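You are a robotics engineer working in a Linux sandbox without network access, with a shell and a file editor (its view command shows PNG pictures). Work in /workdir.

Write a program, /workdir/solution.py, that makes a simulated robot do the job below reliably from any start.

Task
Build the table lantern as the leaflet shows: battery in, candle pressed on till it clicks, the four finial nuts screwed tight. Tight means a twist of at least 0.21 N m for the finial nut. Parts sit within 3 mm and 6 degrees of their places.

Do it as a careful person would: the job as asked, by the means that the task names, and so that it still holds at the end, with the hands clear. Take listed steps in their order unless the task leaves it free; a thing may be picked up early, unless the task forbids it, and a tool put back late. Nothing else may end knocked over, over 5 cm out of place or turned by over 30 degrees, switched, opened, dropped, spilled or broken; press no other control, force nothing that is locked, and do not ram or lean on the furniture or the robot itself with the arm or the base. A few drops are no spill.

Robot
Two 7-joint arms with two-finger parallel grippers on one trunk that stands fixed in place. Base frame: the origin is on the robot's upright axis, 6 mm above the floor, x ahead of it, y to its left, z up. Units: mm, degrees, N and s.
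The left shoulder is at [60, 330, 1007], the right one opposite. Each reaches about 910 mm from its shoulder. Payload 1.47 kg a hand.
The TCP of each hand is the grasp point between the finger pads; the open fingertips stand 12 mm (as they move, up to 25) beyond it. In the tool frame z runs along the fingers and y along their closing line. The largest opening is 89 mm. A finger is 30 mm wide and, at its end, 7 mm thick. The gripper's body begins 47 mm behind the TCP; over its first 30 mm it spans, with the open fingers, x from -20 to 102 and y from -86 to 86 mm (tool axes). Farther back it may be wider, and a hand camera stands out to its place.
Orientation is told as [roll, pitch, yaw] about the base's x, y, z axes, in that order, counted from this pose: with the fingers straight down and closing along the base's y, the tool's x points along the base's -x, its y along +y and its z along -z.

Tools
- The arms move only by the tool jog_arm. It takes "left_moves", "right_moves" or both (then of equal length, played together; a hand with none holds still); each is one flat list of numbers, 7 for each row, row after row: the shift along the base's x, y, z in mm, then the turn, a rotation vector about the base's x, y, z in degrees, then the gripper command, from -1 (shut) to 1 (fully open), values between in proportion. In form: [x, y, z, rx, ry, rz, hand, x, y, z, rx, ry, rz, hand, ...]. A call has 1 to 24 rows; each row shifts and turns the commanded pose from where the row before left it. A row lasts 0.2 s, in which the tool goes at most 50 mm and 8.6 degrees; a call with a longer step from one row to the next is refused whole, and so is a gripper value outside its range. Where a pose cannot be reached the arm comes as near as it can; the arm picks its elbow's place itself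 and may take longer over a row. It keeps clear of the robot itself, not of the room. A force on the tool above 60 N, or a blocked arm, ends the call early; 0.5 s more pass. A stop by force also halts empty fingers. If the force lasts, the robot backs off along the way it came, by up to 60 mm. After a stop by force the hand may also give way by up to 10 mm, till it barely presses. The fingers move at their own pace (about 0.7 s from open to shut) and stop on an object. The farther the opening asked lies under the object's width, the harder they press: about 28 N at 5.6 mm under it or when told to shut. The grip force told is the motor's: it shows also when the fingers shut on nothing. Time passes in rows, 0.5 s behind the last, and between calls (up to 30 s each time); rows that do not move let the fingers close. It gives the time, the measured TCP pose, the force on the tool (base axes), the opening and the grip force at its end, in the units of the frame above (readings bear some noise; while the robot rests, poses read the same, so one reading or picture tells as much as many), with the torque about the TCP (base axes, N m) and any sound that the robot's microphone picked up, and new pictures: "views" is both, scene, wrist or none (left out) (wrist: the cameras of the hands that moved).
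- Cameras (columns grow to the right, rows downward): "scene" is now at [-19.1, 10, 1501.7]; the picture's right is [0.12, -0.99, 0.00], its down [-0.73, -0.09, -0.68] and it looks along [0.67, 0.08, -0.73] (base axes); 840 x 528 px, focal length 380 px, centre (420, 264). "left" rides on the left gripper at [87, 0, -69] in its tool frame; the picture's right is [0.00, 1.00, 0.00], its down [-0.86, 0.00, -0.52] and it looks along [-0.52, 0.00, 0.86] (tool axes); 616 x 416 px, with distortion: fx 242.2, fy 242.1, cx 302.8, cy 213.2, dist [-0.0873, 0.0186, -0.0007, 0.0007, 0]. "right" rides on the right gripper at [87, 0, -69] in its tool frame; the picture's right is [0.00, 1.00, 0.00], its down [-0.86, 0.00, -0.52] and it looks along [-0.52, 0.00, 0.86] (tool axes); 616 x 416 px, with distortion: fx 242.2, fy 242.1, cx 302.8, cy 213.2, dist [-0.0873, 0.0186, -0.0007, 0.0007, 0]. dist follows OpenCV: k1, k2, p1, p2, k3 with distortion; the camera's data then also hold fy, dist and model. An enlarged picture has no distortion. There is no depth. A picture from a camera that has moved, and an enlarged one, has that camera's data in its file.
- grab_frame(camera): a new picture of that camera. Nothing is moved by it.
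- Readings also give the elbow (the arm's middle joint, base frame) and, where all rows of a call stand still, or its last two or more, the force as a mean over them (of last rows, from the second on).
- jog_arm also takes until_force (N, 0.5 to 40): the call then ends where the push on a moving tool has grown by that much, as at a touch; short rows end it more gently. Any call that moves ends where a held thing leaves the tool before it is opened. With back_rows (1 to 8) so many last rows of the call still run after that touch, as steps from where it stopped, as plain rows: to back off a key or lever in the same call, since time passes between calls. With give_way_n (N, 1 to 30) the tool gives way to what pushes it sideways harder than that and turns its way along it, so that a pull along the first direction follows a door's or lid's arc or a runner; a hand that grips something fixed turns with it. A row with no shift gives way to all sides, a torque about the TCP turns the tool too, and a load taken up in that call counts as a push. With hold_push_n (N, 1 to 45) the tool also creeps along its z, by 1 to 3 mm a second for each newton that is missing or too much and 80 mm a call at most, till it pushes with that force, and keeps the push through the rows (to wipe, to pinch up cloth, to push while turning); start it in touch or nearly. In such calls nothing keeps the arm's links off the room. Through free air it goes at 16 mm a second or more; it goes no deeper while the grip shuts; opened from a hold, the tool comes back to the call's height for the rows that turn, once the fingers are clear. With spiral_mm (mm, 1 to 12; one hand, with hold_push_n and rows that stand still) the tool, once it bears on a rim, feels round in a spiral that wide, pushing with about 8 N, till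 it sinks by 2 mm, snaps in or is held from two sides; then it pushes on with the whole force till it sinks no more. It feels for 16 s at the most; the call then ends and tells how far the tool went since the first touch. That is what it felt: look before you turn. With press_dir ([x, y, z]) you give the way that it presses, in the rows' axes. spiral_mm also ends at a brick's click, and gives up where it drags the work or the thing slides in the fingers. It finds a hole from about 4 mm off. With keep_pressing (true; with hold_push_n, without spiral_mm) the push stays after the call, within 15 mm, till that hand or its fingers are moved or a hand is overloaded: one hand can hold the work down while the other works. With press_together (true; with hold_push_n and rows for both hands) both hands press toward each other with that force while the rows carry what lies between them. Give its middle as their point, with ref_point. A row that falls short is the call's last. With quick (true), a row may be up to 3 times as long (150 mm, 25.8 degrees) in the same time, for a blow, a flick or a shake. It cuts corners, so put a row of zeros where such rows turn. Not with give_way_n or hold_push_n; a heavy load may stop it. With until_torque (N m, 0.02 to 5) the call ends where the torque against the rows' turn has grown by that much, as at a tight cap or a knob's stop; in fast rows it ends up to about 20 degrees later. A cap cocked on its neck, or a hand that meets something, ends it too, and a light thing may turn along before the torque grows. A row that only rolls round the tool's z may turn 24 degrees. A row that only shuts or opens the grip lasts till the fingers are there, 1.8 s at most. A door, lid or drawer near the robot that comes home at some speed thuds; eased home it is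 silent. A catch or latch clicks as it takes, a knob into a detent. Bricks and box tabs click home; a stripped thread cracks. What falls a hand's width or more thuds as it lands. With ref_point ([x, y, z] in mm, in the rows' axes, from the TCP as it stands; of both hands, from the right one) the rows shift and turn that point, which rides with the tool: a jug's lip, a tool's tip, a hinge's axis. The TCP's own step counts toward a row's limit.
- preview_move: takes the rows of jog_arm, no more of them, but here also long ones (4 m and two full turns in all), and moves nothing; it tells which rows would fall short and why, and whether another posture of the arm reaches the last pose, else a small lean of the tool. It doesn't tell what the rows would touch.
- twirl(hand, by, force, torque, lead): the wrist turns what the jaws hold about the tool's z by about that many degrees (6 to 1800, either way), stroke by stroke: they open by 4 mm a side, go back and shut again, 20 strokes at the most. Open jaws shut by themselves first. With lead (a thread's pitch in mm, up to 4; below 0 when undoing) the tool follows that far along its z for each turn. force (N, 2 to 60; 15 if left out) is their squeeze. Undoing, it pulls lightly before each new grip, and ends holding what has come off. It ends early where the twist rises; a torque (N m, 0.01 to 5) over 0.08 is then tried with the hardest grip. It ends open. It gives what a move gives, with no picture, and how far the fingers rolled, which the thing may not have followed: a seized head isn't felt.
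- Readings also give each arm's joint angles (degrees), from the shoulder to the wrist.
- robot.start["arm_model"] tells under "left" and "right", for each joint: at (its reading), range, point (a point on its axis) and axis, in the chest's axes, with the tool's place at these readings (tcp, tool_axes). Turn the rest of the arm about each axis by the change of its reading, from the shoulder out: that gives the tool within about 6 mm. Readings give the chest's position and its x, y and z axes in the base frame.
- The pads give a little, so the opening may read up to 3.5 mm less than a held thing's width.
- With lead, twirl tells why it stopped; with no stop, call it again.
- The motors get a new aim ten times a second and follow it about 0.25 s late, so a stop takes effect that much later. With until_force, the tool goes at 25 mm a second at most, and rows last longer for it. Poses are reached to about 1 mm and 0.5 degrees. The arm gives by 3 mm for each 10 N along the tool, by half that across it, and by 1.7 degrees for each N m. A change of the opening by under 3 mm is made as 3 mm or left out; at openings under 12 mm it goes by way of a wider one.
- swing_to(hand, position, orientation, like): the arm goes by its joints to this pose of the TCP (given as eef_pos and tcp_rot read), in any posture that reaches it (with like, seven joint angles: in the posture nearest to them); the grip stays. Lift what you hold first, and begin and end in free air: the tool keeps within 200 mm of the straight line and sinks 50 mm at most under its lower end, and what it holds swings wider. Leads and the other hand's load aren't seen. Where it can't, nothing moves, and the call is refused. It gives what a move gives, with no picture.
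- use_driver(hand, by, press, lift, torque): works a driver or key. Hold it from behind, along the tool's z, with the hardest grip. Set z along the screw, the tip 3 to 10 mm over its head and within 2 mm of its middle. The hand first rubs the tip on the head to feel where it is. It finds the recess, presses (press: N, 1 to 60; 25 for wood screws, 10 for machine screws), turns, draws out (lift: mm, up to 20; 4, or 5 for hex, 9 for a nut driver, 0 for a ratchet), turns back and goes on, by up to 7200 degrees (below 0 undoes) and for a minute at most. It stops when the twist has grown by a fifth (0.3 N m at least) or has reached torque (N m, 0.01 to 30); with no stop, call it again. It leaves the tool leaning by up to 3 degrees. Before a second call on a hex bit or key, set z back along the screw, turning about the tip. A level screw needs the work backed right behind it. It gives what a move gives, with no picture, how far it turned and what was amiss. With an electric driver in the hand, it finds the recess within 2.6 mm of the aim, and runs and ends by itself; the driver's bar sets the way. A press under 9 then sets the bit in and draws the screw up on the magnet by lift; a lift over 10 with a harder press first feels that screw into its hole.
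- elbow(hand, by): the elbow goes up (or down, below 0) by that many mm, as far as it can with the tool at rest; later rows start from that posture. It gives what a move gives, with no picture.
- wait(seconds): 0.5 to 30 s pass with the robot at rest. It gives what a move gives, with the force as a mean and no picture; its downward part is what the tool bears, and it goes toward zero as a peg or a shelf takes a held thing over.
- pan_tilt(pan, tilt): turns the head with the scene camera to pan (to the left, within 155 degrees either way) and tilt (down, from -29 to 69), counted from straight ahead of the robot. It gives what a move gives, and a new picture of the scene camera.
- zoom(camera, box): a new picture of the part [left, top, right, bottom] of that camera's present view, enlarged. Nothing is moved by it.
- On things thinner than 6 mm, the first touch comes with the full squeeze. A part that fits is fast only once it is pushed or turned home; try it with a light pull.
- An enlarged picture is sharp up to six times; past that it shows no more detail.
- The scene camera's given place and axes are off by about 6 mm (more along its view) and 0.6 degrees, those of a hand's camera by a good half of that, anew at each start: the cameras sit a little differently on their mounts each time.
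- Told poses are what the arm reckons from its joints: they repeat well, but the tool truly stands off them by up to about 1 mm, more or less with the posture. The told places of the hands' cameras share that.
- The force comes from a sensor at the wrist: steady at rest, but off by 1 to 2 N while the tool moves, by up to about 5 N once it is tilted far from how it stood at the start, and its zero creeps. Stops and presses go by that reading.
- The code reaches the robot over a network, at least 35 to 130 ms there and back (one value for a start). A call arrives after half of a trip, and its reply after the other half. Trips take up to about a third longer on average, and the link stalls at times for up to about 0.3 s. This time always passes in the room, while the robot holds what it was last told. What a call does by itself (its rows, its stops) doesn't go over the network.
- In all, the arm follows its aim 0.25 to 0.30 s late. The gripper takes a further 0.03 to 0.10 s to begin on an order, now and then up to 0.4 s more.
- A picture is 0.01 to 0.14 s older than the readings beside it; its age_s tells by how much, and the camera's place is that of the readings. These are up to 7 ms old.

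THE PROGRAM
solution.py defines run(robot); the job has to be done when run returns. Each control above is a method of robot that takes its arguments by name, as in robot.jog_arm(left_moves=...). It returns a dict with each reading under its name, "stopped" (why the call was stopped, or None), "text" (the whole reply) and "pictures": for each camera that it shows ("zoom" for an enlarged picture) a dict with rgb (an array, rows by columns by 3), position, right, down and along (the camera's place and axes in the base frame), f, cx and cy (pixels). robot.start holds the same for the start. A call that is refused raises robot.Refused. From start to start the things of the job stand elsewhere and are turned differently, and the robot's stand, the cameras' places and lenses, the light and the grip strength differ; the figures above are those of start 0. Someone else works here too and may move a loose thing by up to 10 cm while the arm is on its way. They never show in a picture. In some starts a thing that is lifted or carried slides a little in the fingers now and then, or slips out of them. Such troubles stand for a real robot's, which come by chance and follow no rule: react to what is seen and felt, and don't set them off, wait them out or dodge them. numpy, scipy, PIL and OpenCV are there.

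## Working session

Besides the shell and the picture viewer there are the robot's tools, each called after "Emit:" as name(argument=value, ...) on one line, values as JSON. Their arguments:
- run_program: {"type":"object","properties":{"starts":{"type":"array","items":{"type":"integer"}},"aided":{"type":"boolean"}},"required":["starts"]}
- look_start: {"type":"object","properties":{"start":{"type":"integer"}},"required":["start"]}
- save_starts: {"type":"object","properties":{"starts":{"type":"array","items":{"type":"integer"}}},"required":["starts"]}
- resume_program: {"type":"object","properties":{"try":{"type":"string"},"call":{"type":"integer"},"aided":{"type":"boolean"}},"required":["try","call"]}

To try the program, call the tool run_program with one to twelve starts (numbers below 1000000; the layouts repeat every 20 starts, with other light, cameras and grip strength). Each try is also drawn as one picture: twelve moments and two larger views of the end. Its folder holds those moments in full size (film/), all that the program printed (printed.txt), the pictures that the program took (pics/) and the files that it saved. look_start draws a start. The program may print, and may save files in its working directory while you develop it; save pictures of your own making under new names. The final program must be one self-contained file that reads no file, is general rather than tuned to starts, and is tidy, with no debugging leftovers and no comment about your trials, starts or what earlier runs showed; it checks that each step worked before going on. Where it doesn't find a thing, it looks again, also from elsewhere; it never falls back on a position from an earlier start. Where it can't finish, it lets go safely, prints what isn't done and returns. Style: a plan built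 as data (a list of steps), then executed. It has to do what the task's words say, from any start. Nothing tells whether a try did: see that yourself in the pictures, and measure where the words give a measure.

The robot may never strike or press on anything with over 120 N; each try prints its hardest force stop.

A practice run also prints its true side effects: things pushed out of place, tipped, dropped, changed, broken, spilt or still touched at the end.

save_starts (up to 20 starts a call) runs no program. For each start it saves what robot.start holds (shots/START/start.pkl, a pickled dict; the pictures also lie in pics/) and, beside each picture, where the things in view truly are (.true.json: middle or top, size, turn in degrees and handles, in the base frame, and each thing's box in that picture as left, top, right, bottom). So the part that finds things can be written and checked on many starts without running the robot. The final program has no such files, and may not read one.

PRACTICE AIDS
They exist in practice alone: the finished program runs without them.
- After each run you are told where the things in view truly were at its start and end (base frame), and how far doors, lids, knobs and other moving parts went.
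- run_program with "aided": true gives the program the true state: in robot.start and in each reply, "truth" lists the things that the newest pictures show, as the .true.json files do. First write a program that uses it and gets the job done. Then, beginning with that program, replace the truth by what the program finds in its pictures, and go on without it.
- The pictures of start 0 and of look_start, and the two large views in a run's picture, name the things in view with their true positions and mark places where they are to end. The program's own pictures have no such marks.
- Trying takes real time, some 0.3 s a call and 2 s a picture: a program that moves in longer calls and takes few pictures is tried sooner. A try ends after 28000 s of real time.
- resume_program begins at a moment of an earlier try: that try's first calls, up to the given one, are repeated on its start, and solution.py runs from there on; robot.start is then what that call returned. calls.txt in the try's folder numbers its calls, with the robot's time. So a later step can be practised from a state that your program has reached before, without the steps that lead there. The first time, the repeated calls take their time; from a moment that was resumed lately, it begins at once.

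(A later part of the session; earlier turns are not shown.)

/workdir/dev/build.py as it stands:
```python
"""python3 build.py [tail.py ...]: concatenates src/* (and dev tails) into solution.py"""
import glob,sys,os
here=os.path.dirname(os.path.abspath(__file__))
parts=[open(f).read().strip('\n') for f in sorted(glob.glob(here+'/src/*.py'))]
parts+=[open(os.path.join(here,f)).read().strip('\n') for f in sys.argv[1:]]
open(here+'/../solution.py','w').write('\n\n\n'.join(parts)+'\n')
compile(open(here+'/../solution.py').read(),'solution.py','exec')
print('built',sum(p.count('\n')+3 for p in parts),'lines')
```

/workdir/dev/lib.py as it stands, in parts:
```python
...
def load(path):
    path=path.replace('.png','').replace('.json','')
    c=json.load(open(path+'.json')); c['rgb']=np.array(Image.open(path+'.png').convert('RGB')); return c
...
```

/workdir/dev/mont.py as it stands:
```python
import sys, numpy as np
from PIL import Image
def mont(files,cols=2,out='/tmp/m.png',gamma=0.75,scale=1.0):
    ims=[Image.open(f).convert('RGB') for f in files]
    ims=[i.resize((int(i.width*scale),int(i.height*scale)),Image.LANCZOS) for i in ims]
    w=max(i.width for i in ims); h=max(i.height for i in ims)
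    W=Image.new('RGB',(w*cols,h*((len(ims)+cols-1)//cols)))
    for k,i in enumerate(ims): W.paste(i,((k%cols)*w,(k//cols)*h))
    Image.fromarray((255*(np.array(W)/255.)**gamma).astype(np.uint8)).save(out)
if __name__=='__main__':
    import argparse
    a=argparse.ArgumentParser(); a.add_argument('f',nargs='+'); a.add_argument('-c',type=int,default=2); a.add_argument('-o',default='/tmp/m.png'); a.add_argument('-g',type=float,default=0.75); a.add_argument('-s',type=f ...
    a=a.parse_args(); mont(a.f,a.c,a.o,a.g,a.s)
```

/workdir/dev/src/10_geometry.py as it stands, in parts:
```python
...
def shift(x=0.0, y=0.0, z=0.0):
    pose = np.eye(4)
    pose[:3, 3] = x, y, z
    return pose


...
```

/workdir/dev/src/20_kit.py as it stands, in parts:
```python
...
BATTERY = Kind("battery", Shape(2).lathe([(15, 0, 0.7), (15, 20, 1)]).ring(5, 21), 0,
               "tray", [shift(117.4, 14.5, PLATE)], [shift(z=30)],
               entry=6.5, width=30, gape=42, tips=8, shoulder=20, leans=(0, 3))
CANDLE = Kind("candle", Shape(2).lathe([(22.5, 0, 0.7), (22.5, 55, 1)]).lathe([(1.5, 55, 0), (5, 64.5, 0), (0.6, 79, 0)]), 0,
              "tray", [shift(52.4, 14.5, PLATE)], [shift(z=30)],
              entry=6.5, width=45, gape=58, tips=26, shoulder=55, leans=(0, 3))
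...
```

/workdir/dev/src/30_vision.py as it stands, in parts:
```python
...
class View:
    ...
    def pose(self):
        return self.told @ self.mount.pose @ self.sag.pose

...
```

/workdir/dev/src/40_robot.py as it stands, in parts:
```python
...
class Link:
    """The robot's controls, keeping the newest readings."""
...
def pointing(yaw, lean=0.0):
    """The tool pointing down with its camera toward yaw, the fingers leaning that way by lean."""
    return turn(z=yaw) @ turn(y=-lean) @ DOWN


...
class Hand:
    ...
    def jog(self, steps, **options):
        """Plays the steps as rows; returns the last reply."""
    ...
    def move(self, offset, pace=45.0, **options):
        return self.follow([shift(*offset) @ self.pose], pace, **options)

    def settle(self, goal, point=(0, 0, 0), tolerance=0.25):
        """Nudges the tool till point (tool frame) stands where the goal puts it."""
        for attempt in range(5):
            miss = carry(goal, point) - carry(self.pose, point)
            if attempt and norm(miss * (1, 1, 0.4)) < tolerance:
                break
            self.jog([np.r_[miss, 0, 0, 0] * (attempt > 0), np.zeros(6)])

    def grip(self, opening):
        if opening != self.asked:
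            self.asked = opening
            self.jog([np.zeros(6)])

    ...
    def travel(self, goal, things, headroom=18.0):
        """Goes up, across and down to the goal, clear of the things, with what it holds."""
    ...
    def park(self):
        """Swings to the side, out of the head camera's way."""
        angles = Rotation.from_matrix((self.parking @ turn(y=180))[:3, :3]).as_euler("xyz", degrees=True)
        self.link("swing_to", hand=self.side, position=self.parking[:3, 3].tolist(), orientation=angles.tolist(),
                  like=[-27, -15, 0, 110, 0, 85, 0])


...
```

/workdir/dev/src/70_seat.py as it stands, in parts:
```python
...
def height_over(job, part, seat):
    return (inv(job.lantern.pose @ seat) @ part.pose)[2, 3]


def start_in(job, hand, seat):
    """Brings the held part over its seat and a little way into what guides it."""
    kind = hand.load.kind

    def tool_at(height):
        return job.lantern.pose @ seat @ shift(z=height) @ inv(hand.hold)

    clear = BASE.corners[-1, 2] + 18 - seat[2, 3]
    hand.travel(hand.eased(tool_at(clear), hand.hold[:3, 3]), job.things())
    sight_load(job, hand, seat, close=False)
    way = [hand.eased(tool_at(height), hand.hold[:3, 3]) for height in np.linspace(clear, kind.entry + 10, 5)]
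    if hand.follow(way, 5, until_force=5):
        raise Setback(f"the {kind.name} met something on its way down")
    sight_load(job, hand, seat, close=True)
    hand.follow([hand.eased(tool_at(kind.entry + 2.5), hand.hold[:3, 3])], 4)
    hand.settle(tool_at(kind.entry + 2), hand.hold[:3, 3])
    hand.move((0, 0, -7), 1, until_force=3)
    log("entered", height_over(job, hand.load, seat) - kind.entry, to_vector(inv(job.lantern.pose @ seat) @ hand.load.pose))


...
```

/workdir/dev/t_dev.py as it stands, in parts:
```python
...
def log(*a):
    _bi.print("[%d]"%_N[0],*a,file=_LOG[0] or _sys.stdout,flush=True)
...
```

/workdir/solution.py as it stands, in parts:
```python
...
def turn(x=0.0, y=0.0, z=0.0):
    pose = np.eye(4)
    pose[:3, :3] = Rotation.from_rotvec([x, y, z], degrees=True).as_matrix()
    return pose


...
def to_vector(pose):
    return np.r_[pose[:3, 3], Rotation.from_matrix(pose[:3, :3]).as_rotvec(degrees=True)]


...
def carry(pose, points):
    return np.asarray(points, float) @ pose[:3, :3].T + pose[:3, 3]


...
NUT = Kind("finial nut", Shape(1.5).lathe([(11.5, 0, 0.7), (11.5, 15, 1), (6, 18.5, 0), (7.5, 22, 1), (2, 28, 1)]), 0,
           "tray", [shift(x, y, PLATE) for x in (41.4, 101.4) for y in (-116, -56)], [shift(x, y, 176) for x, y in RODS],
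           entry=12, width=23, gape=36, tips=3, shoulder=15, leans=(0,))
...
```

```bash
cd /workdir; cat > dev/lg.sh <<'EOF'
#!/bin/bash
# lg.sh RUN FROMSTEP [TOSTEP] [width]
f=$(ls -d /workdir/runs/$1*)/log.txt
awk -v a=$2 -v b=${3:-$2} '/\] STEP /{s=$3} s>=a && s<=b' $f | sed 's/  */ /g; s/\[ /[/g; s/jog_a //' | cut -c1-${4:-230}
EOF
chmod +x dev/lg.sh; dev/lg.sh 013 3; ls runs/013_start1/dbg* | tail -4; cd runs/013_start1; python3 ../../dev/mont.py $(ls dbg* | tail -3) -c 1 -g 1 -s 0.75
```

```text
[136] STEP 3 battery in t 210.4 cpu 55 real 205
[137] . l 1 [0. 0. 0.] t 215.8 [390.2, 499.2, 1096.5] [0.0, 0.1, -153.0] F [0.3, 0.0, 0.1] w 41.9 
[138] . l 15 [382.7 -172.8 -273. ] t 219.5 [772.3, 326.2, 823.1] [0.0, 0.1, 179.5] F [0.2, -0.1, -0.2] w 41.9 
[139] . wait l 1 [0. 0. 0.] {'seconds': 0.5} t 220.6 [772.3, 326.4, 823.4] [0.0, 0.1, 179.5] F [0.2, 0.0, 0.1] w 41.9 
[140] track battery (8, 0) sup 0.85 [771.54 326.28 757.63 0. 0. -0.62] moved [-1.4 -0.14 -0.25 0. 0. -0. ]
[141] . l 7 [-0.8 -0.1 -33.1] {'until_force': 5} t 222.8 [771.1, 326.8, 789.8] [0.0, 0.1, 179.5] F [0.3, -0.1, 0.0] w 41.9 
[142] . l 2 [0. 0. 0.] t 223.8 [771.1, 326.8, 789.9] [0.0, 0.1, 179.5] F [0.2, -0.3, 0.0] w 41.9 
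[143] . l 2 [0.4 -0.5 0.4] t 224.8 [771.1, 325.9, 791.0] [0.0, 0.1, 179.5] F [0.0, -0.3, 0.0] w 41.9 
[144] . l 2 [0.4 0.4 -0.7] t 225.8 [772.2, 327.0, 789.7] [0.0, 0.1, 179.5] F [0.3, 0.0, 0.0] w 41.9 
[145] . l 2 [-0.7 -0.7 0.6] t 226.8 [771.2, 326.0, 790.2] [0.1, 0.1, 179.5] F [-0.1, 0.1, 0.2] w 41.9 
[146] . l 1 [0. 0. 0.] t 227.8 [771.3, 326.1, 790.6] [0.1, 0.1, 179.0] F [0.2, 0.0, 0.2] w 29.4 
[147] . l 3 [0. 0. 14.] t 229.0 [770.9, 326.6, 804.9] [0.0, 0.1, 179.0] F [0.3, 0.0, -0.2] w 29.4 
[148] . l 16 [-184.7 -301.8 181.3] t 232.9 [586.7, 23.6, 986.4] [0.3, -0.2, -177.2] F [0.2, 0.0, -0.1] w 29.4 
[149] . wait l 1 [0. 0. 0.] {'seconds': 0.5} t 234.0 [586.8, 23.8, 986.4] [0.2, -0.2, -177.2] F [0.3, 0.0, -0.2] w 29.4 
[151] fit battery sup [0.68 0.76] [587.15 23.44 954.28 -0.49 0.35 3.18] moved [0.26 -0.27 0.85 -0.38 0.06 -0. ]
[151] fit lantern sup [0.81 0.78] [586.34 25.31 747.52 0. 0. 3. ] moved [-0.06 0.55 0.29 0. 0. 0.01]
[152] . l 24 [-1. 1.6 -115.4] {'until_force': 5} t 239.9 [586.0, 25.4, 870.0] [-0.3, 0.3, -177.3] F [0.4, 0.1, 0.0] w 29.4 
[153] . l 9 [-0. 0. -44.9] {'until_force': 5} t 242.3 [585.3, 25.8, 824.8] [-0.3, 0.2, -177.3] F [0.1, -0.2, -0.1] w 29.4 
[154] . wait l 1 [0. 0. 0.] {'seconds': 0.5} t 243.3 [585.7, 25.8, 825.2] [-0.3, 0.3, -177.3] F [0.4, -0.2, 0.0] w 29.4 
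[156] fit battery sup [0.76 0.85] [586.1 25.84 793.24 0.11 -0.19 3.08] moved [-0.21 0.12 0.15 0.09 -0.05 -0. ]
[156] fit lantern sup [0.9 0.75] [586.13 25.11 747.63 0. 0. 3.01] moved [-0.22 -0.2 0.11 -0. 0. 0.01]
[157] . l 2 [0.1 -0.7 -6.6] t 244.8 [585.1, 24.4, 818.3] [-0.3, 0.3, -177.3] F [0.1, -0.1, 0.0] w 29.4 
[158] . l 2 [0. 0. 0.] t 245.7 [585.3, 24.6, 818.7] [-0.3, 0.3, -177.3] F [0.0, -0.1, -0.1] w 29.4 
[159] . l 2 [0.4 0.5 -0.6] t 246.7 [586.5, 25.7, 817.7] [-0.3, 0.3, -177.3] F [0.4, -0.1, -0.2] w 29.4 
[160] . l 2 [-0.8 -0.6 0.4] t 247.7 [585.5, 24.5, 818.6] [-0.3, 0.3, -177.3] F [0.4, 0.0, -0.2] w 29.4 
[161] . l 2 [0.2 0.6 -0.5] t 248.7 [585.4, 25.5, 817.5] [-0.3, 0.3, -177.3] F [0.3, -0.1, -0.5] w 29.4 
[162] . l 2 [0.3 -0.4 0.6] t 249.7 [585.5, 24.7, 818.5] [-0.3, 0.3, -177.3] F [0.5, 0.0, -0.3] w 29.4 
[163] . l 7 [0. 0. -7.] {'until_force': 3} t 251.5 [585.8, 24.5, 815.3] [-0.3, 0.3, -177.3] F [0.2, -0.1, 0.1] w 29.4 stopped in row 6 (left hand): the force on the tool changed by as much as was asked; the commanded pose now lies
[163] entered -0.7916742433566242 [0.04 -0.57 5.71 0.11 -0.19 0.07]
[164] . l 9 [0. 0. -9.] {'until_force': 4} t 252.9 [585.8, 24.5, 815.1] [-0.3, 0.3, -177.3] F [0.2, -0.3, -0.1] w 29.4 stopped in row 4 (left hand): the force on the tool changed by as much as was asked; the commanded pose now lie
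[164] lowered [0.04 -0.57 5.51 0.11 -0.19 0.07]
[164] SAY battery in: the battery does not go down
[164] SAY Not done: battery in; candle pressed on; post 1; post 2; post 3; post 4; skirt board 1; skirt board 2; skirt board 3; skirt board 4; lattice panel 1; lattice panel 2; lattice panel 3; lattice panel 4; top frame; finial n
[164] END t 252.9 cpu 56 real 239
runs/013_start1/dbg_0136_fit.jpg
runs/013_start1/dbg_0140_track.jpg
runs/013_start1/dbg_0151_fit.jpg
runs/013_start1/dbg_0156_fit.jpg
```

View /tmp/m.png

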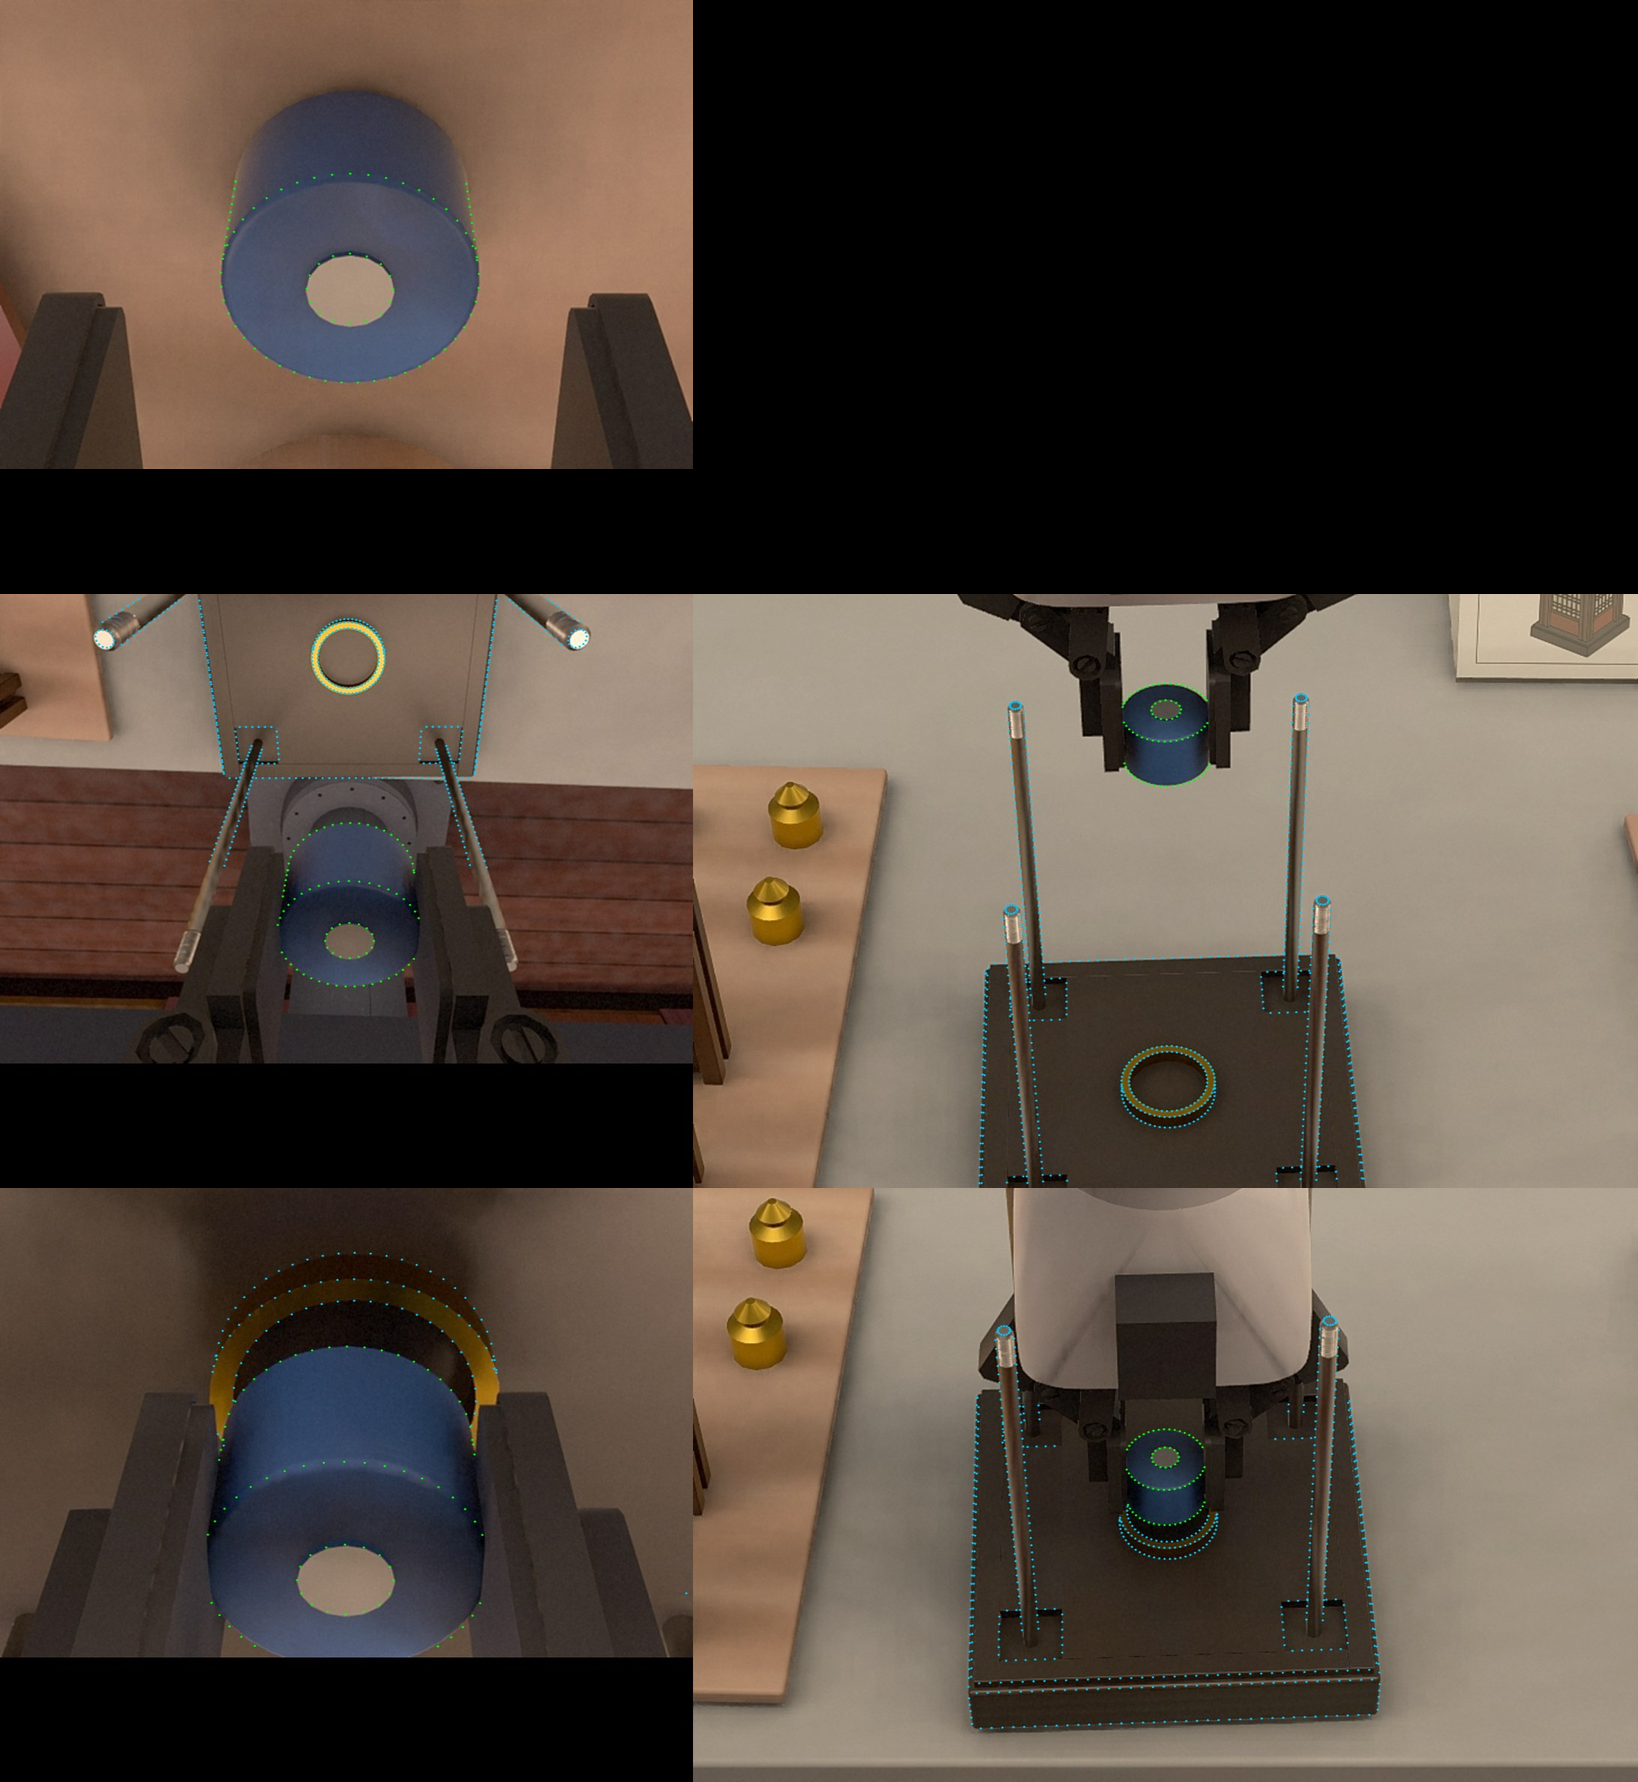

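```bash
cd /workdir/dev; cat > c.py <<'EOF'
def run(robot):
    _LOG[0]=open('log.txt','w'); link=Link(robot); h=Hand(link,'left'); Hand(link,'right').park(); h.park()
    h.travel(shift(585,25,1000)@pointing(0),[]); link('wait',seconds=1)
    def P():
        return h.pose[:3,3]
    def seq(tag,steps,tail=1):
        p0=P(); c=np.zeros(3); out=[]
        for s in steps:
            s=np.array(s,float); c+=s
            h.jog([np.r_[s,0,0,0]]+[np.zeros(6)]*tail); out.append('%s'%((P()-p0-c).round(1)))
        log(tag,' '.join(out).replace('  ',' ').replace('[ ','['))
    seq('zero',[(0,0,0)]*4)
    seq('y.1',[(0,.1,0)]*8+[(0,-.1,0)]*8)
    seq('x.1',[(.1,0,0)]*8+[(-.1,0,0)]*8)
    seq('y.5alt',[(0,.5,0),(0,-.5,0)]*3)
    seq('y.5alt tail0',[(0,.5,0),(0,-.5,0)]*3,0)
    seq('y.5alt tail6',[(0,.5,0),(0,-.5,0)]*3,6)
    seq('y.5',[(0,.5,0)]*5+[(0,-.5,0)]*5)
    seq('x.5',[(.5,0,0)]*5+[(-.5,0,0)]*5)
    seq('z-1',[(0,0,-1)]*8)
    seq('z-3',[(0,0,-3)]*5)
    for s in ((0,3,0),(3,0,0),(0,-3,0),(-3,0,0)):
        p0=P()+s; h.jog([np.r_[s,0,0,0]]); o=[(P()-p0).round(1)]
        for k in range(5): link('wait',seconds=0.5); o.append((P()-p0).round(1))
        log('settle',s,*o)
    for k in range(3):
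        p0=P(); h.jog([np.r_[0,0,-.5,0,0,0]]*12); log('slow down',P()-p0+(0,0,6))
    for k in range(3):
        p0=P(); h.jog([np.r_[0,0,-1,0,0,0]]*6,until_force=3); log('guarded',P()-p0+(0,0,6))
    for k in range(3):
        p0=P(); h.jog([np.r_[0,0,-1,0,0,0]]*6+[np.zeros(6)]*2,give_way_n=2); log('giveway',P()-p0+(0,0,6))
EOF
python3 build.py t_dev.py c.py
```

```text
built 1470 lines
```

Emit:
run_program(starts=[1])

```text
start 1: the program ran to its end; ended at 150 s after 124 calls; force stops 0; side effects: none; picture: runs/014_start1/film.png
truly, at the start (base frame, mm): lantern base middle [793.0, 23.0, 842.0], turned -98.0 degrees; lantern battery middle [773.0, 326.0, 769.0], turned -91.0 degrees; grooved post middle [617.0, 284.0, 828.0], turned -91.0 degrees; skirt board middle [593.0, -259.0, 776.0], turned -85.0 degrees; lattice panel middle [604.0, -383.0, 808.0], turned -85.0 degrees; grooved post middle [616.0, 219.0, 828.0], turned -91.0 degrees; skirt board middle [643.0, -254.0, 776.0], turned -85.0 degrees; lattice panel middle [654.0, -378.0, 808.0], turned -85.0 degrees; grooved post middle [552.0, 285.0, 828.0], turned -91.0 degrees; skirt board middle [693.0, -250.0, 776.0], turned -85.0 degrees; lattice panel middle [704.0, -373.0, 808.0], turned -85.0 degrees; grooved post middle [551.0, 220.0, 828.0], turned -91.0 degrees; skirt board middle [742.0, -245.0, 776.0], turned -85.0 degrees; lattice panel middle [754.0, -369.0, 808.0], turned -85.0 degrees; top frame middle [599.0, 392.0, 771.0], turned -91.0 degrees; lantern roof middle [749.0, 414.0, 780.0], turned -91.0 degrees
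truly, at the end (base frame, mm): lantern base middle [793.0, 23.0, 842.0], turned -98.0 degrees; lantern battery middle [773.0, 326.0, 769.0], turned -91.0 degrees; grooved post middle [617.0, 284.0, 828.0], turned -91.0 degrees; skirt board middle [593.0, -259.0, 776.0], turned -85.0 degrees; lattice panel middle [604.0, -383.0, 808.0], turned -85.0 degrees; grooved post middle [616.0, 219.0, 828.0], turned -91.0 degrees; skirt board middle [643.0, -254.0, 776.0], turned -85.0 degrees; lattice panel middle [654.0, -378.0, 808.0], turned -85.0 degrees; grooved post middle [552.0, 285.0, 828.0], turned -91.0 degrees; skirt board middle [693.0, -250.0, 776.0], turned -85.0 degrees; lattice panel middle [704.0, -373.0, 808.0], turned -85.0 degrees; grooved post middle [551.0, 220.0, 828.0], turned -91.0 degrees; skirt board middle [742.0, -245.0, 776.0], turned -85.0 degrees; lattice panel middle [754.0, -369.0, 808.0], turned -85.0 degrees; top frame middle [599.0, 392.0, 771.0], turned -91.0 degrees; lantern roof middle [749.0, 414.0, 780.0], turned -91.0 degrees
```

```bash
cd /workdir; cat runs/014*/log.txt | sed 's/  */ /g; s/\[ /[/g; s/ \]/]/g; s/-0\. /0. /g'
```

```text
[0] zero [-0.2 0. -0.9] [-0.1 0. -0.8] [-0.1 0. -0.8] [-0.2 0. -0.8]
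[0] y.1 [0.1 -0.1 0.] [0. -0.2 0.] [0.1 -0.3 0.] [0.1 -0.4 0.] [-0.1 0.6 -0.1] [0. 0.5 -0.1] [0. 0.4 -0.1] [0. 0.3 -0.1] [0. 0.4 -0.1] [0. 0.5 -0.1] [0. 0.6 -0.1] [0. 0.7 -0.1] [0. 0.8 -0.1] [0. 0.9 -0.1] [0.1 0. 0.] [0. 0.1 0.]
[0] x.1 [-0.1 0. 0.] [-0.2 0. 0.] [1. -0.2 -0.1] [0.8 -0.1 -0.1] [0.7 -0.2 -0.1] [0.6 -0.1 -0.1] [0.5 -0.2 -0.1] [0.4 -0.2 -0.1] [0.5 -0.1 -0.1] [0.6 -0.1 -0.1] [0.7 -0.2 -0.1] [0.8 -0.2 -0.1] [0.9 -0.1 -0.1] [1. -0.1 -0.1] [1.1 -0.1 -0.1] [0. 0. -0.1]
[0] y.5alt [0. 0.4 0.1] [-0.1 -0.1 0.3] [0. 0.4 0.2] [0. 0. 0.1] [0. 0.5 0.] [-0.1 -0.2 0.1]
[0] y.5alt tail0 [0.2 0.8 0.] [0.1 0.1 0.1] [0.3 0.8 -0.2] [0. 0.1 0.1] [-0.2 0.6 -0.3] [0.1 0.1 0.2]
[0] y.5alt tail6 [-0.1 0.4 -0.4] [-0.2 -0.1 -0.2] [-0.1 0.2 -0.3] [0.1 0. -0.4] [-0.1 0.4 -0.5] [-0.1 -0.2 -0.3]
[0] y.5 [0. 0.5 -0.2] [0. 0. -0.1] [0.2 0.8 -0.1] [0.2 0.2 -0.1] [0.3 0.6 0.] [0. 0.2 -0.2] [0. 0.8 -0.2] [0.6 0.6 0.2] [0.4 0.4 0.3] [0.4 0.9 0.2]
[0] x.5 [-0.5 0. 0.] [0.3 -0.2 -0.2] [-0.2 -0.2 -0.2] [0.1 -0.3 -0.1] [-0.4 -0.3 0.] [0.1 -0.3 0.] [0.6 -0.3 0.] [0. -0.1 0.2] [0.6 -0.1 0.2] [0.1 -0.4 -0.1]
[0] z-1 [0.1 0.4 -0.1] [-0.1 0.3 0.1] [-0.1 0.1 -0.2] [-0.2 0.3 -0.1] [-0.3 0.3 -0.3] [-0.1 0. -0.1] [0. 0.3 -0.1] [-0.1 0.1 0.]
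[0] z-3 [-0.2 0.1 0.5] [0. -0.1 0.] [0.1 -0.2 -0.1] [0.6 -0.5 0.5] [0.5 -0.6 -0.1]
[0] settle (0, 3, 0) [0.1 0.2 0.2] [0.2 0.1 0.3] [0.2 0.1 0.3] [0.2 0. 0.3] [0.2 0.1 0.3] [0.2 0.1 0.3]
[0] settle (3, 0, 0) [-0.3 0.3 0.4] [-0.6 0.1 0.2] [-0.6 0.1 0.2] [-0.6 0.1 0.2] [-0.6 0.1 0.2] [-0.6 0.1 0.2]
[0] settle (0, -3, 0) [0. 0.6 0.1] [-0.1 0.5 0.1] [-0.1 0.5 0.1] [-0.1 0.5 0.1] [-0.1 0.5 0.1] [-0.1 0.5 0.1]
[0] settle (-3, 0, 0) [0. 0. 0.] [0.2 0. 0.] [0.2 0. 0.1] [0.2 0. 0.] [0.2 0. 0.] [0.2 0. 0.]
[0] slow down [0. -0.1 0.1]
[0] slow down [0.5 0.1 -0.2]
[0] slow down [-0.6 0.1 0.3]
[0] guarded [0.5 -0.4 -0.6]
[0] guarded [-0.3 0. 0.]
[0] guarded [0.3 -0.1 0.4]
[0] giveway [-0.1 0.1 0.]
[0] giveway [-0.8 -0.3 0.1]
[0] giveway [0.2 0.6 -0.2]
```

```bash
cd /workdir/dev; python3 - <<'EOF'
p='src/40_robot.py'; s=open(p).read()
a=s.index('    def settle(self'); b=s.index('    def grip(self')
s=s[:a]+'''    def settle(self, goal, point=(0, 0, 0), tolerance=0.3):
        """Nudges the tool till point (tool frame) stands where the goal puts it.

        The joints move in steps of about a millimetre at the tool, so tiny tilts are tried to land between them."""
        self.jog([np.zeros(6)])
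        for attempt in range(8):
            miss = carry(goal, point) - carry(self.pose, point)
            if norm(miss[:2]) < tolerance * (1 + attempt / 12) and abs(miss[2]) < 0.9:
                break
            tilt = carry(turn(z=137 * attempt), (0.12, 0, 0)) * (attempt > 1)
            self.jog([np.r_[0.6 * miss, tilt], np.zeros(6)])

'''+s[b:]
open(p,'w').write(s)
p='src/70_seat.py'; s=open(p).read()
s=s.replace('''    hand.move((0, 0, -7), 1, until_force=3)
    log("entered",''','''    log("settled", to_vector(inv(job.lantern.pose @ seat) @ hand.load.pose))
    if hand.move((0, 0, -6), 1, until_force=3) and height_over(job, hand.load, seat) > kind.entry - 2 and kind is not NUT:
        log("blocked", height_over(job, hand.load, seat) - kind.entry)
        hand.jog([np.zeros(6)] * 2, hold_push_n=5, spiral_mm=2.5, press_dir=[0, 0, -1])
    log("entered",''')
open(p,'w').write(s)
EOF
sed -i 's/\[:400\])/.replace("stopped in row","STOP").replace("the force on the tool changed by as much as was asked; the commanded pose now lies","")[:600])/' t_dev.py
cat > res.sh <<'EOF'
#!/bin/bash
# res.sh RUN STEP [extra python]: builds solution.py to resume at that step's saved state; prints try and call
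d=$(ls -d /workdir/runs/$1*); s=$(printf '%s/state_%02d.pkl' $d $2)
printf '_CFG.update(state="%s")\n%s\n' "$s" "$3" > /workdir/dev/c.py
cd /workdir/dev; python3 build.py t_dev.py c.py; echo $(basename $d) $(grep "STEP $2 " $d/log.txt | head -1)
EOF
chmod +x res.sh; ./res.sh 013 3 "ATTEMPTS=1"; tail -3 ../runs/013_start1/calls.txt
```

```text
built 1448 lines
013_start1 [136] STEP 3 battery in t 210.4 cpu 55 real 205
162 249.7 s jog_arm
163 251.5 s jog_arm
164 252.9 s jog_arm
```

Emit:
resume_program(try="013_start1", call=136)

```text
start 1: the program ran to its end; ended at 250 s after 23 calls; force stops 0; side effects: lantern battery is still touched; picture: runs/015_start1/film.png
truly, at the start (base frame, mm): lantern base middle [793.0, 23.0, 842.0], turned -98.0 degrees; lantern battery middle [773.0, 326.0, 769.0], turned -91.0 degrees; grooved post middle [617.0, 284.0, 828.0], turned -91.0 degrees; skirt board middle [593.0, -259.0, 776.0], turned -85.0 degrees; lattice panel middle [604.0, -383.0, 808.0], turned -85.0 degrees; grooved post middle [616.0, 219.0, 828.0], turned -91.0 degrees; skirt board middle [643.0, -254.0, 776.0], turned -85.0 degrees; lattice panel middle [654.0, -378.0, 808.0], turned -85.0 degrees; grooved post middle [552.0, 285.0, 828.0], turned -91.0 degrees; skirt board middle [693.0, -250.0, 776.0], turned -85.0 degrees; lattice panel middle [704.0, -373.0, 808.0], turned -85.0 degrees; grooved post middle [551.0, 220.0, 828.0], turned -91.0 degrees; skirt board middle [742.0, -245.0, 776.0], turned -85.0 degrees; lattice panel middle [754.0, -369.0, 808.0], turned -85.0 degrees; top frame middle [599.0, 392.0, 771.0], turned -91.0 degrees; lantern roof middle [749.0, 414.0, 780.0], turned -91.0 degrees
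truly, at the end (base frame, mm): lantern base middle [587.0, 29.0, 842.0], turned -87.0 degrees; lantern battery middle [587.0, 30.0, 791.0], turned -88.0 degrees; grooved post middle [617.0, 284.0, 828.0], turned -91.0 degrees; skirt board middle [593.0, -259.0, 776.0], turned -85.0 degrees; lattice panel middle [604.0, -383.0, 808.0], turned -85.0 degrees; grooved post middle [616.0, 219.0, 828.0], turned -91.0 degrees; skirt board middle [643.0, -254.0, 776.0], turned -85.0 degrees; lattice panel middle [654.0, -378.0, 808.0], turned -85.0 degrees; grooved post middle [552.0, 285.0, 828.0], turned -91.0 degrees; skirt board middle [693.0, -250.0, 776.0], turned -85.0 degrees; lattice panel middle [704.0, -373.0, 808.0], turned -85.0 degrees; grooved post middle [551.0, 220.0, 828.0], turned -91.0 degrees; skirt board middle [742.0, -245.0, 776.0], turned -85.0 degrees; lattice panel middle [754.0, -369.0, 808.0], turned -85.0 degrees; top frame middle [599.0, 392.0, 771.0], turned -91.0 degrees; lantern roof middle [749.0, 414.0, 780.0], turned -91.0 degrees
battery in: the battery does not go down
Not done: battery in; candle pressed on; post 1; post 2; post 3; post 4; skirt board 1; skirt board 2; skirt board 3; skirt board 4; lattice panel 1;
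```

```bash
cd /workdir; dev/lg.sh 015 3 3 520 | tail -14
```

```text
[154] fit battery sup [0.77 0.83] [586.21 24.85 793.76 0.18 0.18 3.08] moved [-0.47 -0.08 -0.32 0.23 0.38 -0. ]
[154] fit lantern sup [0.92 0.74] [586.03 24.9 747.53 0. 0. 3.02] moved [-0.3 -0.41 0.15 -0. 0. 0.02]
[155] . l 2 [-0.3 0.1 -7.2] t 238.7 [586.1, 25.0, 818.7] [-0.8, 0.0, -176.9] F [0.4, 0.1, -0.2] w 29.4 
[156] . l 1 [0. 0. 0.] t 239.5 [586.0, 25.0, 818.6] [-0.8, 0.0, -176.9] F [0.4, 0.0, -0.2] w 29.4 
[156] settled [-0.11 0.06 8.93 0.19 0.18 0.06]
[157] . l 6 [0. 0. -6.] {'until_force': 3} t 241.3 [586.1, 24.9, 815.0] [-0.8, 0.0, -176.9] F [0.6, -0.3, 0.1] w 29.4 STOP 6 (left hand): on the row's line, as far along as the tool got
[157] blocked -1.1682402888716297
[158] . l 2 [0. 0. 0.] {'hold_push_n': 5, 'spiral_mm': 2.5, 'press_dir': [0, 0, -1]} t 248.5 [586.5, 29.8, 812.7] [0.1, -0.1, -177.2] F [3.4, 0.0, -0.2] w 29.4 the left tool went since the first touch: [0.3, 5.1, -2.1] | STOP 2 (left hand): it sank and bears again, or is held from two sides; the commanded pose is now the measured one
[158] entered -3.46335561081969 [0.58 4.32 3.04 -0.71 0.28 -0.24]
[159] . l 9 [0. 0. -9.] {'until_force': 4} t 250.0 [586.5, 29.8, 812.7] [0.1, 0.0, -177.2] F [2.4, 0.9, 0.3] w 29.4 STOP 5 (left hand): on the row's line, as far along as the tool got
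[159] lowered [0.64 4.32 3.04 -0.71 0.18 -0.25]
[159] SAY battery in: the battery does not go down
[159] SAY Not done: battery in; candle pressed on; post 1; post 2; post 3; post 4; skirt board 1; skirt board 2; skirt board 3; skirt board 4; lattice panel 1; lattice panel 2; lattice panel 3; lattice panel 4; top frame; finial nut 1 tight; finial nut 2 tight; finial nut 3 tight; finial nut 4 tight; roof; hands clear
[159] END t 250.0 cpu 2 real 39
```

```bash
cd /workdir/dev; python3 - <<'EOF'
p='src/70_seat.py'; s=open(p).read()
s=s.replace("and kind is not NUT:","and kind not in (NUT, BATTERY, CANDLE):")
open(p,'w').write(s)
EOF
./res.sh 013 3 "ATTEMPTS=1
def probe(limit):
    def finish(job,hand,seat,fall):
        for k in range(30):
            hand.jog([np.r_[0,0,-1,0,0,0]])
            log('probe h %.1f'%height_over(job,hand.load,seat),hand.force,hand.opening)
            if hand.force[2]>limit: break
        hand.move((0,0,0.25*hand.force[2]),2)
        return let_go(hand)
    return finish
PLAN[3].arguments=(BATTERY,0,probe(26)); PLAN[4].arguments=(CANDLE,0,probe(40))"
```

```text
built 1458 lines
013_start1 [136] STEP 3 battery in t 210.4 cpu 55 real 205
```

Emit:
resume_program(try="013_start1", call=136)

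```text
start 1: the program ran to its end; ended at 398 s after 156 calls; force stops 0; side effects: lantern post2 is still touched; picture: runs/016_start1/film.png
truly, at the start (base frame, mm): lantern base middle [793.0, 23.0, 842.0], turned -98.0 degrees; lantern battery middle [773.0, 326.0, 769.0], turned -91.0 degrees; grooved post middle [617.0, 284.0, 828.0], turned -91.0 degrees; skirt board middle [593.0, -259.0, 776.0], turned -85.0 degrees; lattice panel middle [604.0, -383.0, 808.0], turned -85.0 degrees; grooved post middle [616.0, 219.0, 828.0], turned -91.0 degrees; skirt board middle [643.0, -254.0, 776.0], turned -85.0 degrees; lattice panel middle [654.0, -378.0, 808.0], turned -85.0 degrees; grooved post middle [552.0, 285.0, 828.0], turned -91.0 degrees; skirt board middle [693.0, -250.0, 776.0], turned -85.0 degrees; lattice panel middle [704.0, -373.0, 808.0], turned -85.0 degrees; grooved post middle [551.0, 220.0, 828.0], turned -91.0 degrees; skirt board middle [742.0, -245.0, 776.0], turned -85.0 degrees; lattice panel middle [754.0, -369.0, 808.0], turned -85.0 degrees; top frame middle [599.0, 392.0, 771.0], turned -91.0 degrees; lantern roof middle [749.0, 414.0, 780.0], turned -91.0 degrees
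truly, at the end (base frame, mm): lantern base middle [587.0, 25.0, 842.0], turned -87.0 degrees; grooved post middle [617.0, 284.0, 828.0], turned -91.0 degrees; skirt board middle [593.0, -259.0, 776.0], turned -85.0 degrees; lattice panel middle [604.0, -383.0, 808.0], turned -85.0 degrees; grooved post middle [616.0, 219.0, 828.0], turned -91.0 degrees; skirt board middle [643.0, -254.0, 776.0], turned -85.0 degrees; lattice panel middle [654.0, -378.0, 808.0], turned -85.0 degrees; grooved post middle [636.0, 80.0, 848.0], turned -87.0 degrees; skirt board middle [693.0, -250.0, 776.0], turned -85.0 degrees; lattice panel middle [704.0, -373.0, 808.0], turned -85.0 degrees; grooved post middle [641.0, -25.0, 844.0], turned -87.0 degrees; skirt board middle [742.0, -245.0, 776.0], turned -85.0 degrees; lattice panel middle [754.0, -369.0, 808.0], turned -85.0 degrees; top frame middle [599.0, 392.0, 771.0], turned -91.0 degrees; lantern roof middle [749.0, 414.0, 780.0], turned -91.0 degrees; electric candle middle [587.0, 25.0, 818.0], turned -88.0 degrees
post 2: the post does not go down
Not done: post 2; post 3; post 4; skirt board 1; skirt board 2; skirt board 3; skirt board 4; lattice panel 1; lattice panel 2; lattice panel 3; latti
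```

```bash
cd /workdir; dev/lg.sh 016 3 30 200 | grep -v '\] \. ' | tail -90; grep -i -E 'sound|click|heard' runs/016*/log.txt | cut -c1-300
```

```text
[148] fit lantern sup [0.82 0.79] [586.26 25.32 747.44 0. 0. 3. ] moved [-0.14 0.56 0.22 0. 0. 0.01]
[153] fit battery sup [0.76 0.86] [586.14 25.71 793.73 0.49 0.08 3.08] moved [-0.34 0.09 -0.2 0.27 0.2 0. ]
[153] fit lantern sup [0.9 0.75] [586.1 25.16 747.48 0. 0. 2.98] moved [-0.17 -0.15 0.04 -0. 0. -0.01]
[155] settled [0.07 0.16 9.25 -0.01 0.07 0.09]
[156] entered -0.6512111559122786 [0.35 -0.05 5.85 -0.01 0.07 0.09]
[157] probe h 5.8 [-0.1 0.2 2.6] 29.4
[158] probe h 5.6 [-0.5 0.6 4.2] 29.4
[159] probe h 5.1 [-1.4 1.1 5.6] 29.4
[160] probe h 5.0 [-1.5 1.4 6.3] 29.4
[161] probe h 4.6 [-2.2 1.6 7.4] 29.4
[162] probe h 4.2 [-3. 2.2 9. ] 29.4
[163] probe h 4.1 [-3.4 2.6 9.7] 29.4
[164] probe h 3.7 [-3.7 3.3 10.6] 29.4
[165] probe h 3.2 [-4. 2.6 12.1] 29.4
[166] probe h 2.7 [-4.7 3.1 13.1] 29.4
[167] probe h 2.2 [-4.7 3.1 13.2] 29.4
[168] probe h 1.1 [-4.5 3.2 12.7] 29.4
[169] probe h 0.8 [-4.7 3.5 13.9] 29.4
[170] probe h 0.8 [-5.6 4.4 16.1] 29.4
[171] probe h 0.7 [-6.3 5. 17.8] 29.4
[172] probe h 0.7 [-7. 5.6 19.4] 29.4
[173] probe h 0.7 [-7.7 6.2 21.2] 29.4
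[174] probe h 0.7 [-8.5 7. 23. ] 29.4
[175] probe h 0.7 [-9.2 7.4 24.5] 29.4
[176] probe h 0.7 [-10. 8.3 26.4] 29.4
[182] fit battery sup [0.79 0.94] [586.62 25.34 778.62 -0.07 0.14 2.98] moved [0.53 0.15 1.14 -0.07 0.14 0. ]
[182] fit lantern sup [0.9 0.74] [586.41 25.76 747.99 0. 0. 3. ] moved [0.35 0.58 0.51 0. 0. 0.02]
[182] seated battery [0.18 -0.43 0.63 -0.07 0.14 -0.02] 0.8629778460603612
[182] STEP 4 candle pressed on t 262.6 cpu 2 real 57
[186] track candle (8, 0) sup 0.85 [706.77 327.19 757.51 0. -0. -0.62] moved [-1.18 0.07 -0.37 0. -0. 0. ]
[195] fit candle sup [0.73 0.81] [586.53 25.02 954.34 -0.12 -0.2 2.88] moved [0.46 -0.1 0.42 -0.02 -0.09 -0. ]
[195] fit lantern sup [0.82 0.79] [586.36 25.39 748.22 0. 0. 2.98] moved [-0.07 -0.36 0.23 0. -0. -0.02]
[200] fit candle sup [0.74 0.83] [586.61 25.63 794.53 0.1 -0.34 2.98] moved [-0.13 -0.07 0.29 0.12 -0.25 0. ]
[200] fit lantern sup [0.54 0.75] [586.46 25.07 748.31 0. 0. 2.99] moved [0.09 -0.32 0.09 -0. 0. 0.01]
[207] settled [-0.2 -0.35 8.42 0.1 0.05 -0.01]
[208] entered -3.8842230944601397 [-0.08 0.05 2.62 0.1 0.05 -0.01]
[209] probe h 1.5 [0.2 -0.2 0.2] 44.8
[210] probe h 1.2 [0. -0.2 1.6] 44.8
[211] probe h 1.1 [-0.5 0.4 4. ] 44.8
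[212] probe h 1.0 [-1. 1. 5.9] 44.8
[213] probe h 1.0 [-1.3 1. 5.9] 44.8
[214] probe h 0.0 [-2.8 2.3 6.9] 44.8
[215] probe h 0.0 [-4.4 2.7 8.9] 44.8
[216] probe h 0.0 [-5.1 3.6 10.5] 44.8
[217] probe h 0.0 [-5.8 4.1 12.3] 44.8
[218] probe h 0.0 [-6.5 4.7 13.8] 44.8
[219] probe h 0.0 [-7.1 5.4 15.6] 44.8
[220] probe h 0.0 [-7.7 5.9 17.4] 44.8
[221] probe h -0.1 [-8.4 6.6 18.7] 44.8
[222] probe h -0.1 [-9.3 7.5 20.7] 44.8
[223] probe h -0.1 [-9.7 8. 22.4] 44.8
[224] probe h -0.1 [-10.9 8.9 24.4] 44.8
[225] probe h -0.1 [-10.4 8.5 25.4] 44.8
[226] probe h -0.1 [-9. 8.1 26.4] 44.8
[227] probe h -0.1 [-10.9 10. 28.7] 44.8
[228] probe h -0.1 [-10.6 9.5 29.4] 44.8
[229] probe h -0.1 [-10.8 9.4 30.6] 44.8
[230] probe h -0.1 [-11.2 9.8 32. ] 44.8
[231] probe h -0.1 [-12.8 11.7 34.7] 44.8
[232] probe h -0.2 [-13.1 11.4 35.8] 44.8
[233] probe h -0.2 [-14.7 13.3 38.4] 44.8
[234] probe h -0.2 [-15.1 13.5 39.9] 44.8
[235] probe h -0.2 [-15.8 14.1 41.5] 44.8
[241] fit candle sup [0.89 0.93] [586.26 25.17 777.48 0.07 -0.04 2.99] moved [-0.2 0.1 -0.83 0.06 -0.04 0. ]
[241] fit lantern sup [0.78 0.76] [586.5 25.16 747.75 0. 0. 3.04] moved [0.05 0.08 -0.56 0. -0. 0.05]
[241] seated candle [-0.24 0.02 -0.27 0.06 -0.04 -0.05] 0.9112351864669004
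[241] STEP 5 post 1 t 327.4 cpu 3 real 130
[245] track post (8, 5) sup 0.71 [550.05 220.56 757.79 -0. -0. -0.7 ] moved [-0.23 1.25 -0.1 -0. -0. -0.08]
[253] fit post sup [0.66 0.72] [641.78 -23.59 953.29 -0.11 0.31 2.94] moved [-0.11 0.59 -0.69 -0.11 0.21 -0.27]
[253] fit lantern sup [0.82 0.8 ] [586.74 25.33 747.82 0. 0. 2.9 ] moved [0.24 0.16 0.06 0. -0. -0.14]
[257] fit post sup [0.7 0.73] [641.15 -23.83 946.38 0.47 -0.43 2.72] moved [-0.1 -0.57 0.05 0.08 -0.26 -0.14]
[257] fit lantern sup [0.8 0.81] [586.52 25.16 747.7 0. 0. 2.83] moved [-0.23 -0.16 -0.12 -0. -0. -0.07]
[260] settled [0.27 0.17 164.35 0.07 0.05 -0.02]
[261] entered -4.150686254303423 [-0.42 0.4 157.85 0.07 0.05 -0.02]
[264] lowered [-0.01 -0.2 -0.15 0.07 -0.05 -0.02]
[269] fit post sup [0.79 0.74] [640.55 -24.43 773.44 0. 0.2 2.96] moved [-0.49 -0.2 -0.25 0.01 0.2 0.13]
[269] fit lantern sup [0.74 0.81] [586.91 24.94 747.63 0. 0. 3.05] moved [0.38 -0.24 -0.06 -0. 0. 0.21]
[269] seated post [-1.07 -0.15 -0.19 0.01 0.2 -0.09] 0.7623893999676846
[269] STEP 6 post 2 t 364.2 cpu 5 real 169
[272] track post (8, 5) sup 0.74 [550.91 285.4 757.74 0. -0. -0.83] moved [-0.07 1.09 -0.15 0. -0. -0.21]
[281] fit post sup [0.67 0.71] [635.66 78.96 953.74 -0.65 -0.98 2.74] moved [0.11 -0.1 -0.31 -0.08 -0.26 -0.22]
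[281] fit lantern sup [0.74 0.75] [586.18 24.7 747.39 0. 0. 3.08] moved [-0.74 -0.2 -0.24 0. 0. 0.03]
[285] fit post sup [0.79 0.71] [635.63 79.61 945.66 -0.21 -0.29 3.15] moved [-0.09 -0.12 -0.07 -0.14 -0.32 -0.09]
[285] fit lantern sup [0.77 0.77] [586.07 24.78 746.87 0. 0. 3.02] moved [-0.11 0.09 -0.52 -0. -0. -0.06]
[288] settled [0.18 0.16 163.89 -0.22 -0.28 -0.46]
[289] entered -3.9130056581219606 [0.39 0.35 158.09 -0.22 -0.28 -0.46]
[292] lowered [-0.77 0.4 4.5 -0.12 0.12 -0.46]
[292] SAY post 2: the post does not go down
[292] SAY Not done: post 2; post 3; post 4; skirt board 1; skirt board 2; skirt board 3; skirt board 4; lattice panel 1; lattice panel 2; lattice panel 3; lattice panel 4; top frame; finial nut 1 tigh
[292] END t 397.7 cpu 6 real 208
[214]   . jog_a l 1 [ 0.  0. -1.]  t 304.7 [586.4, 25.1, 826.3] [-0.1, -0.4, -177.2] F [-2.8, 2.3, 6.9] w 44.8 heard: snap
```

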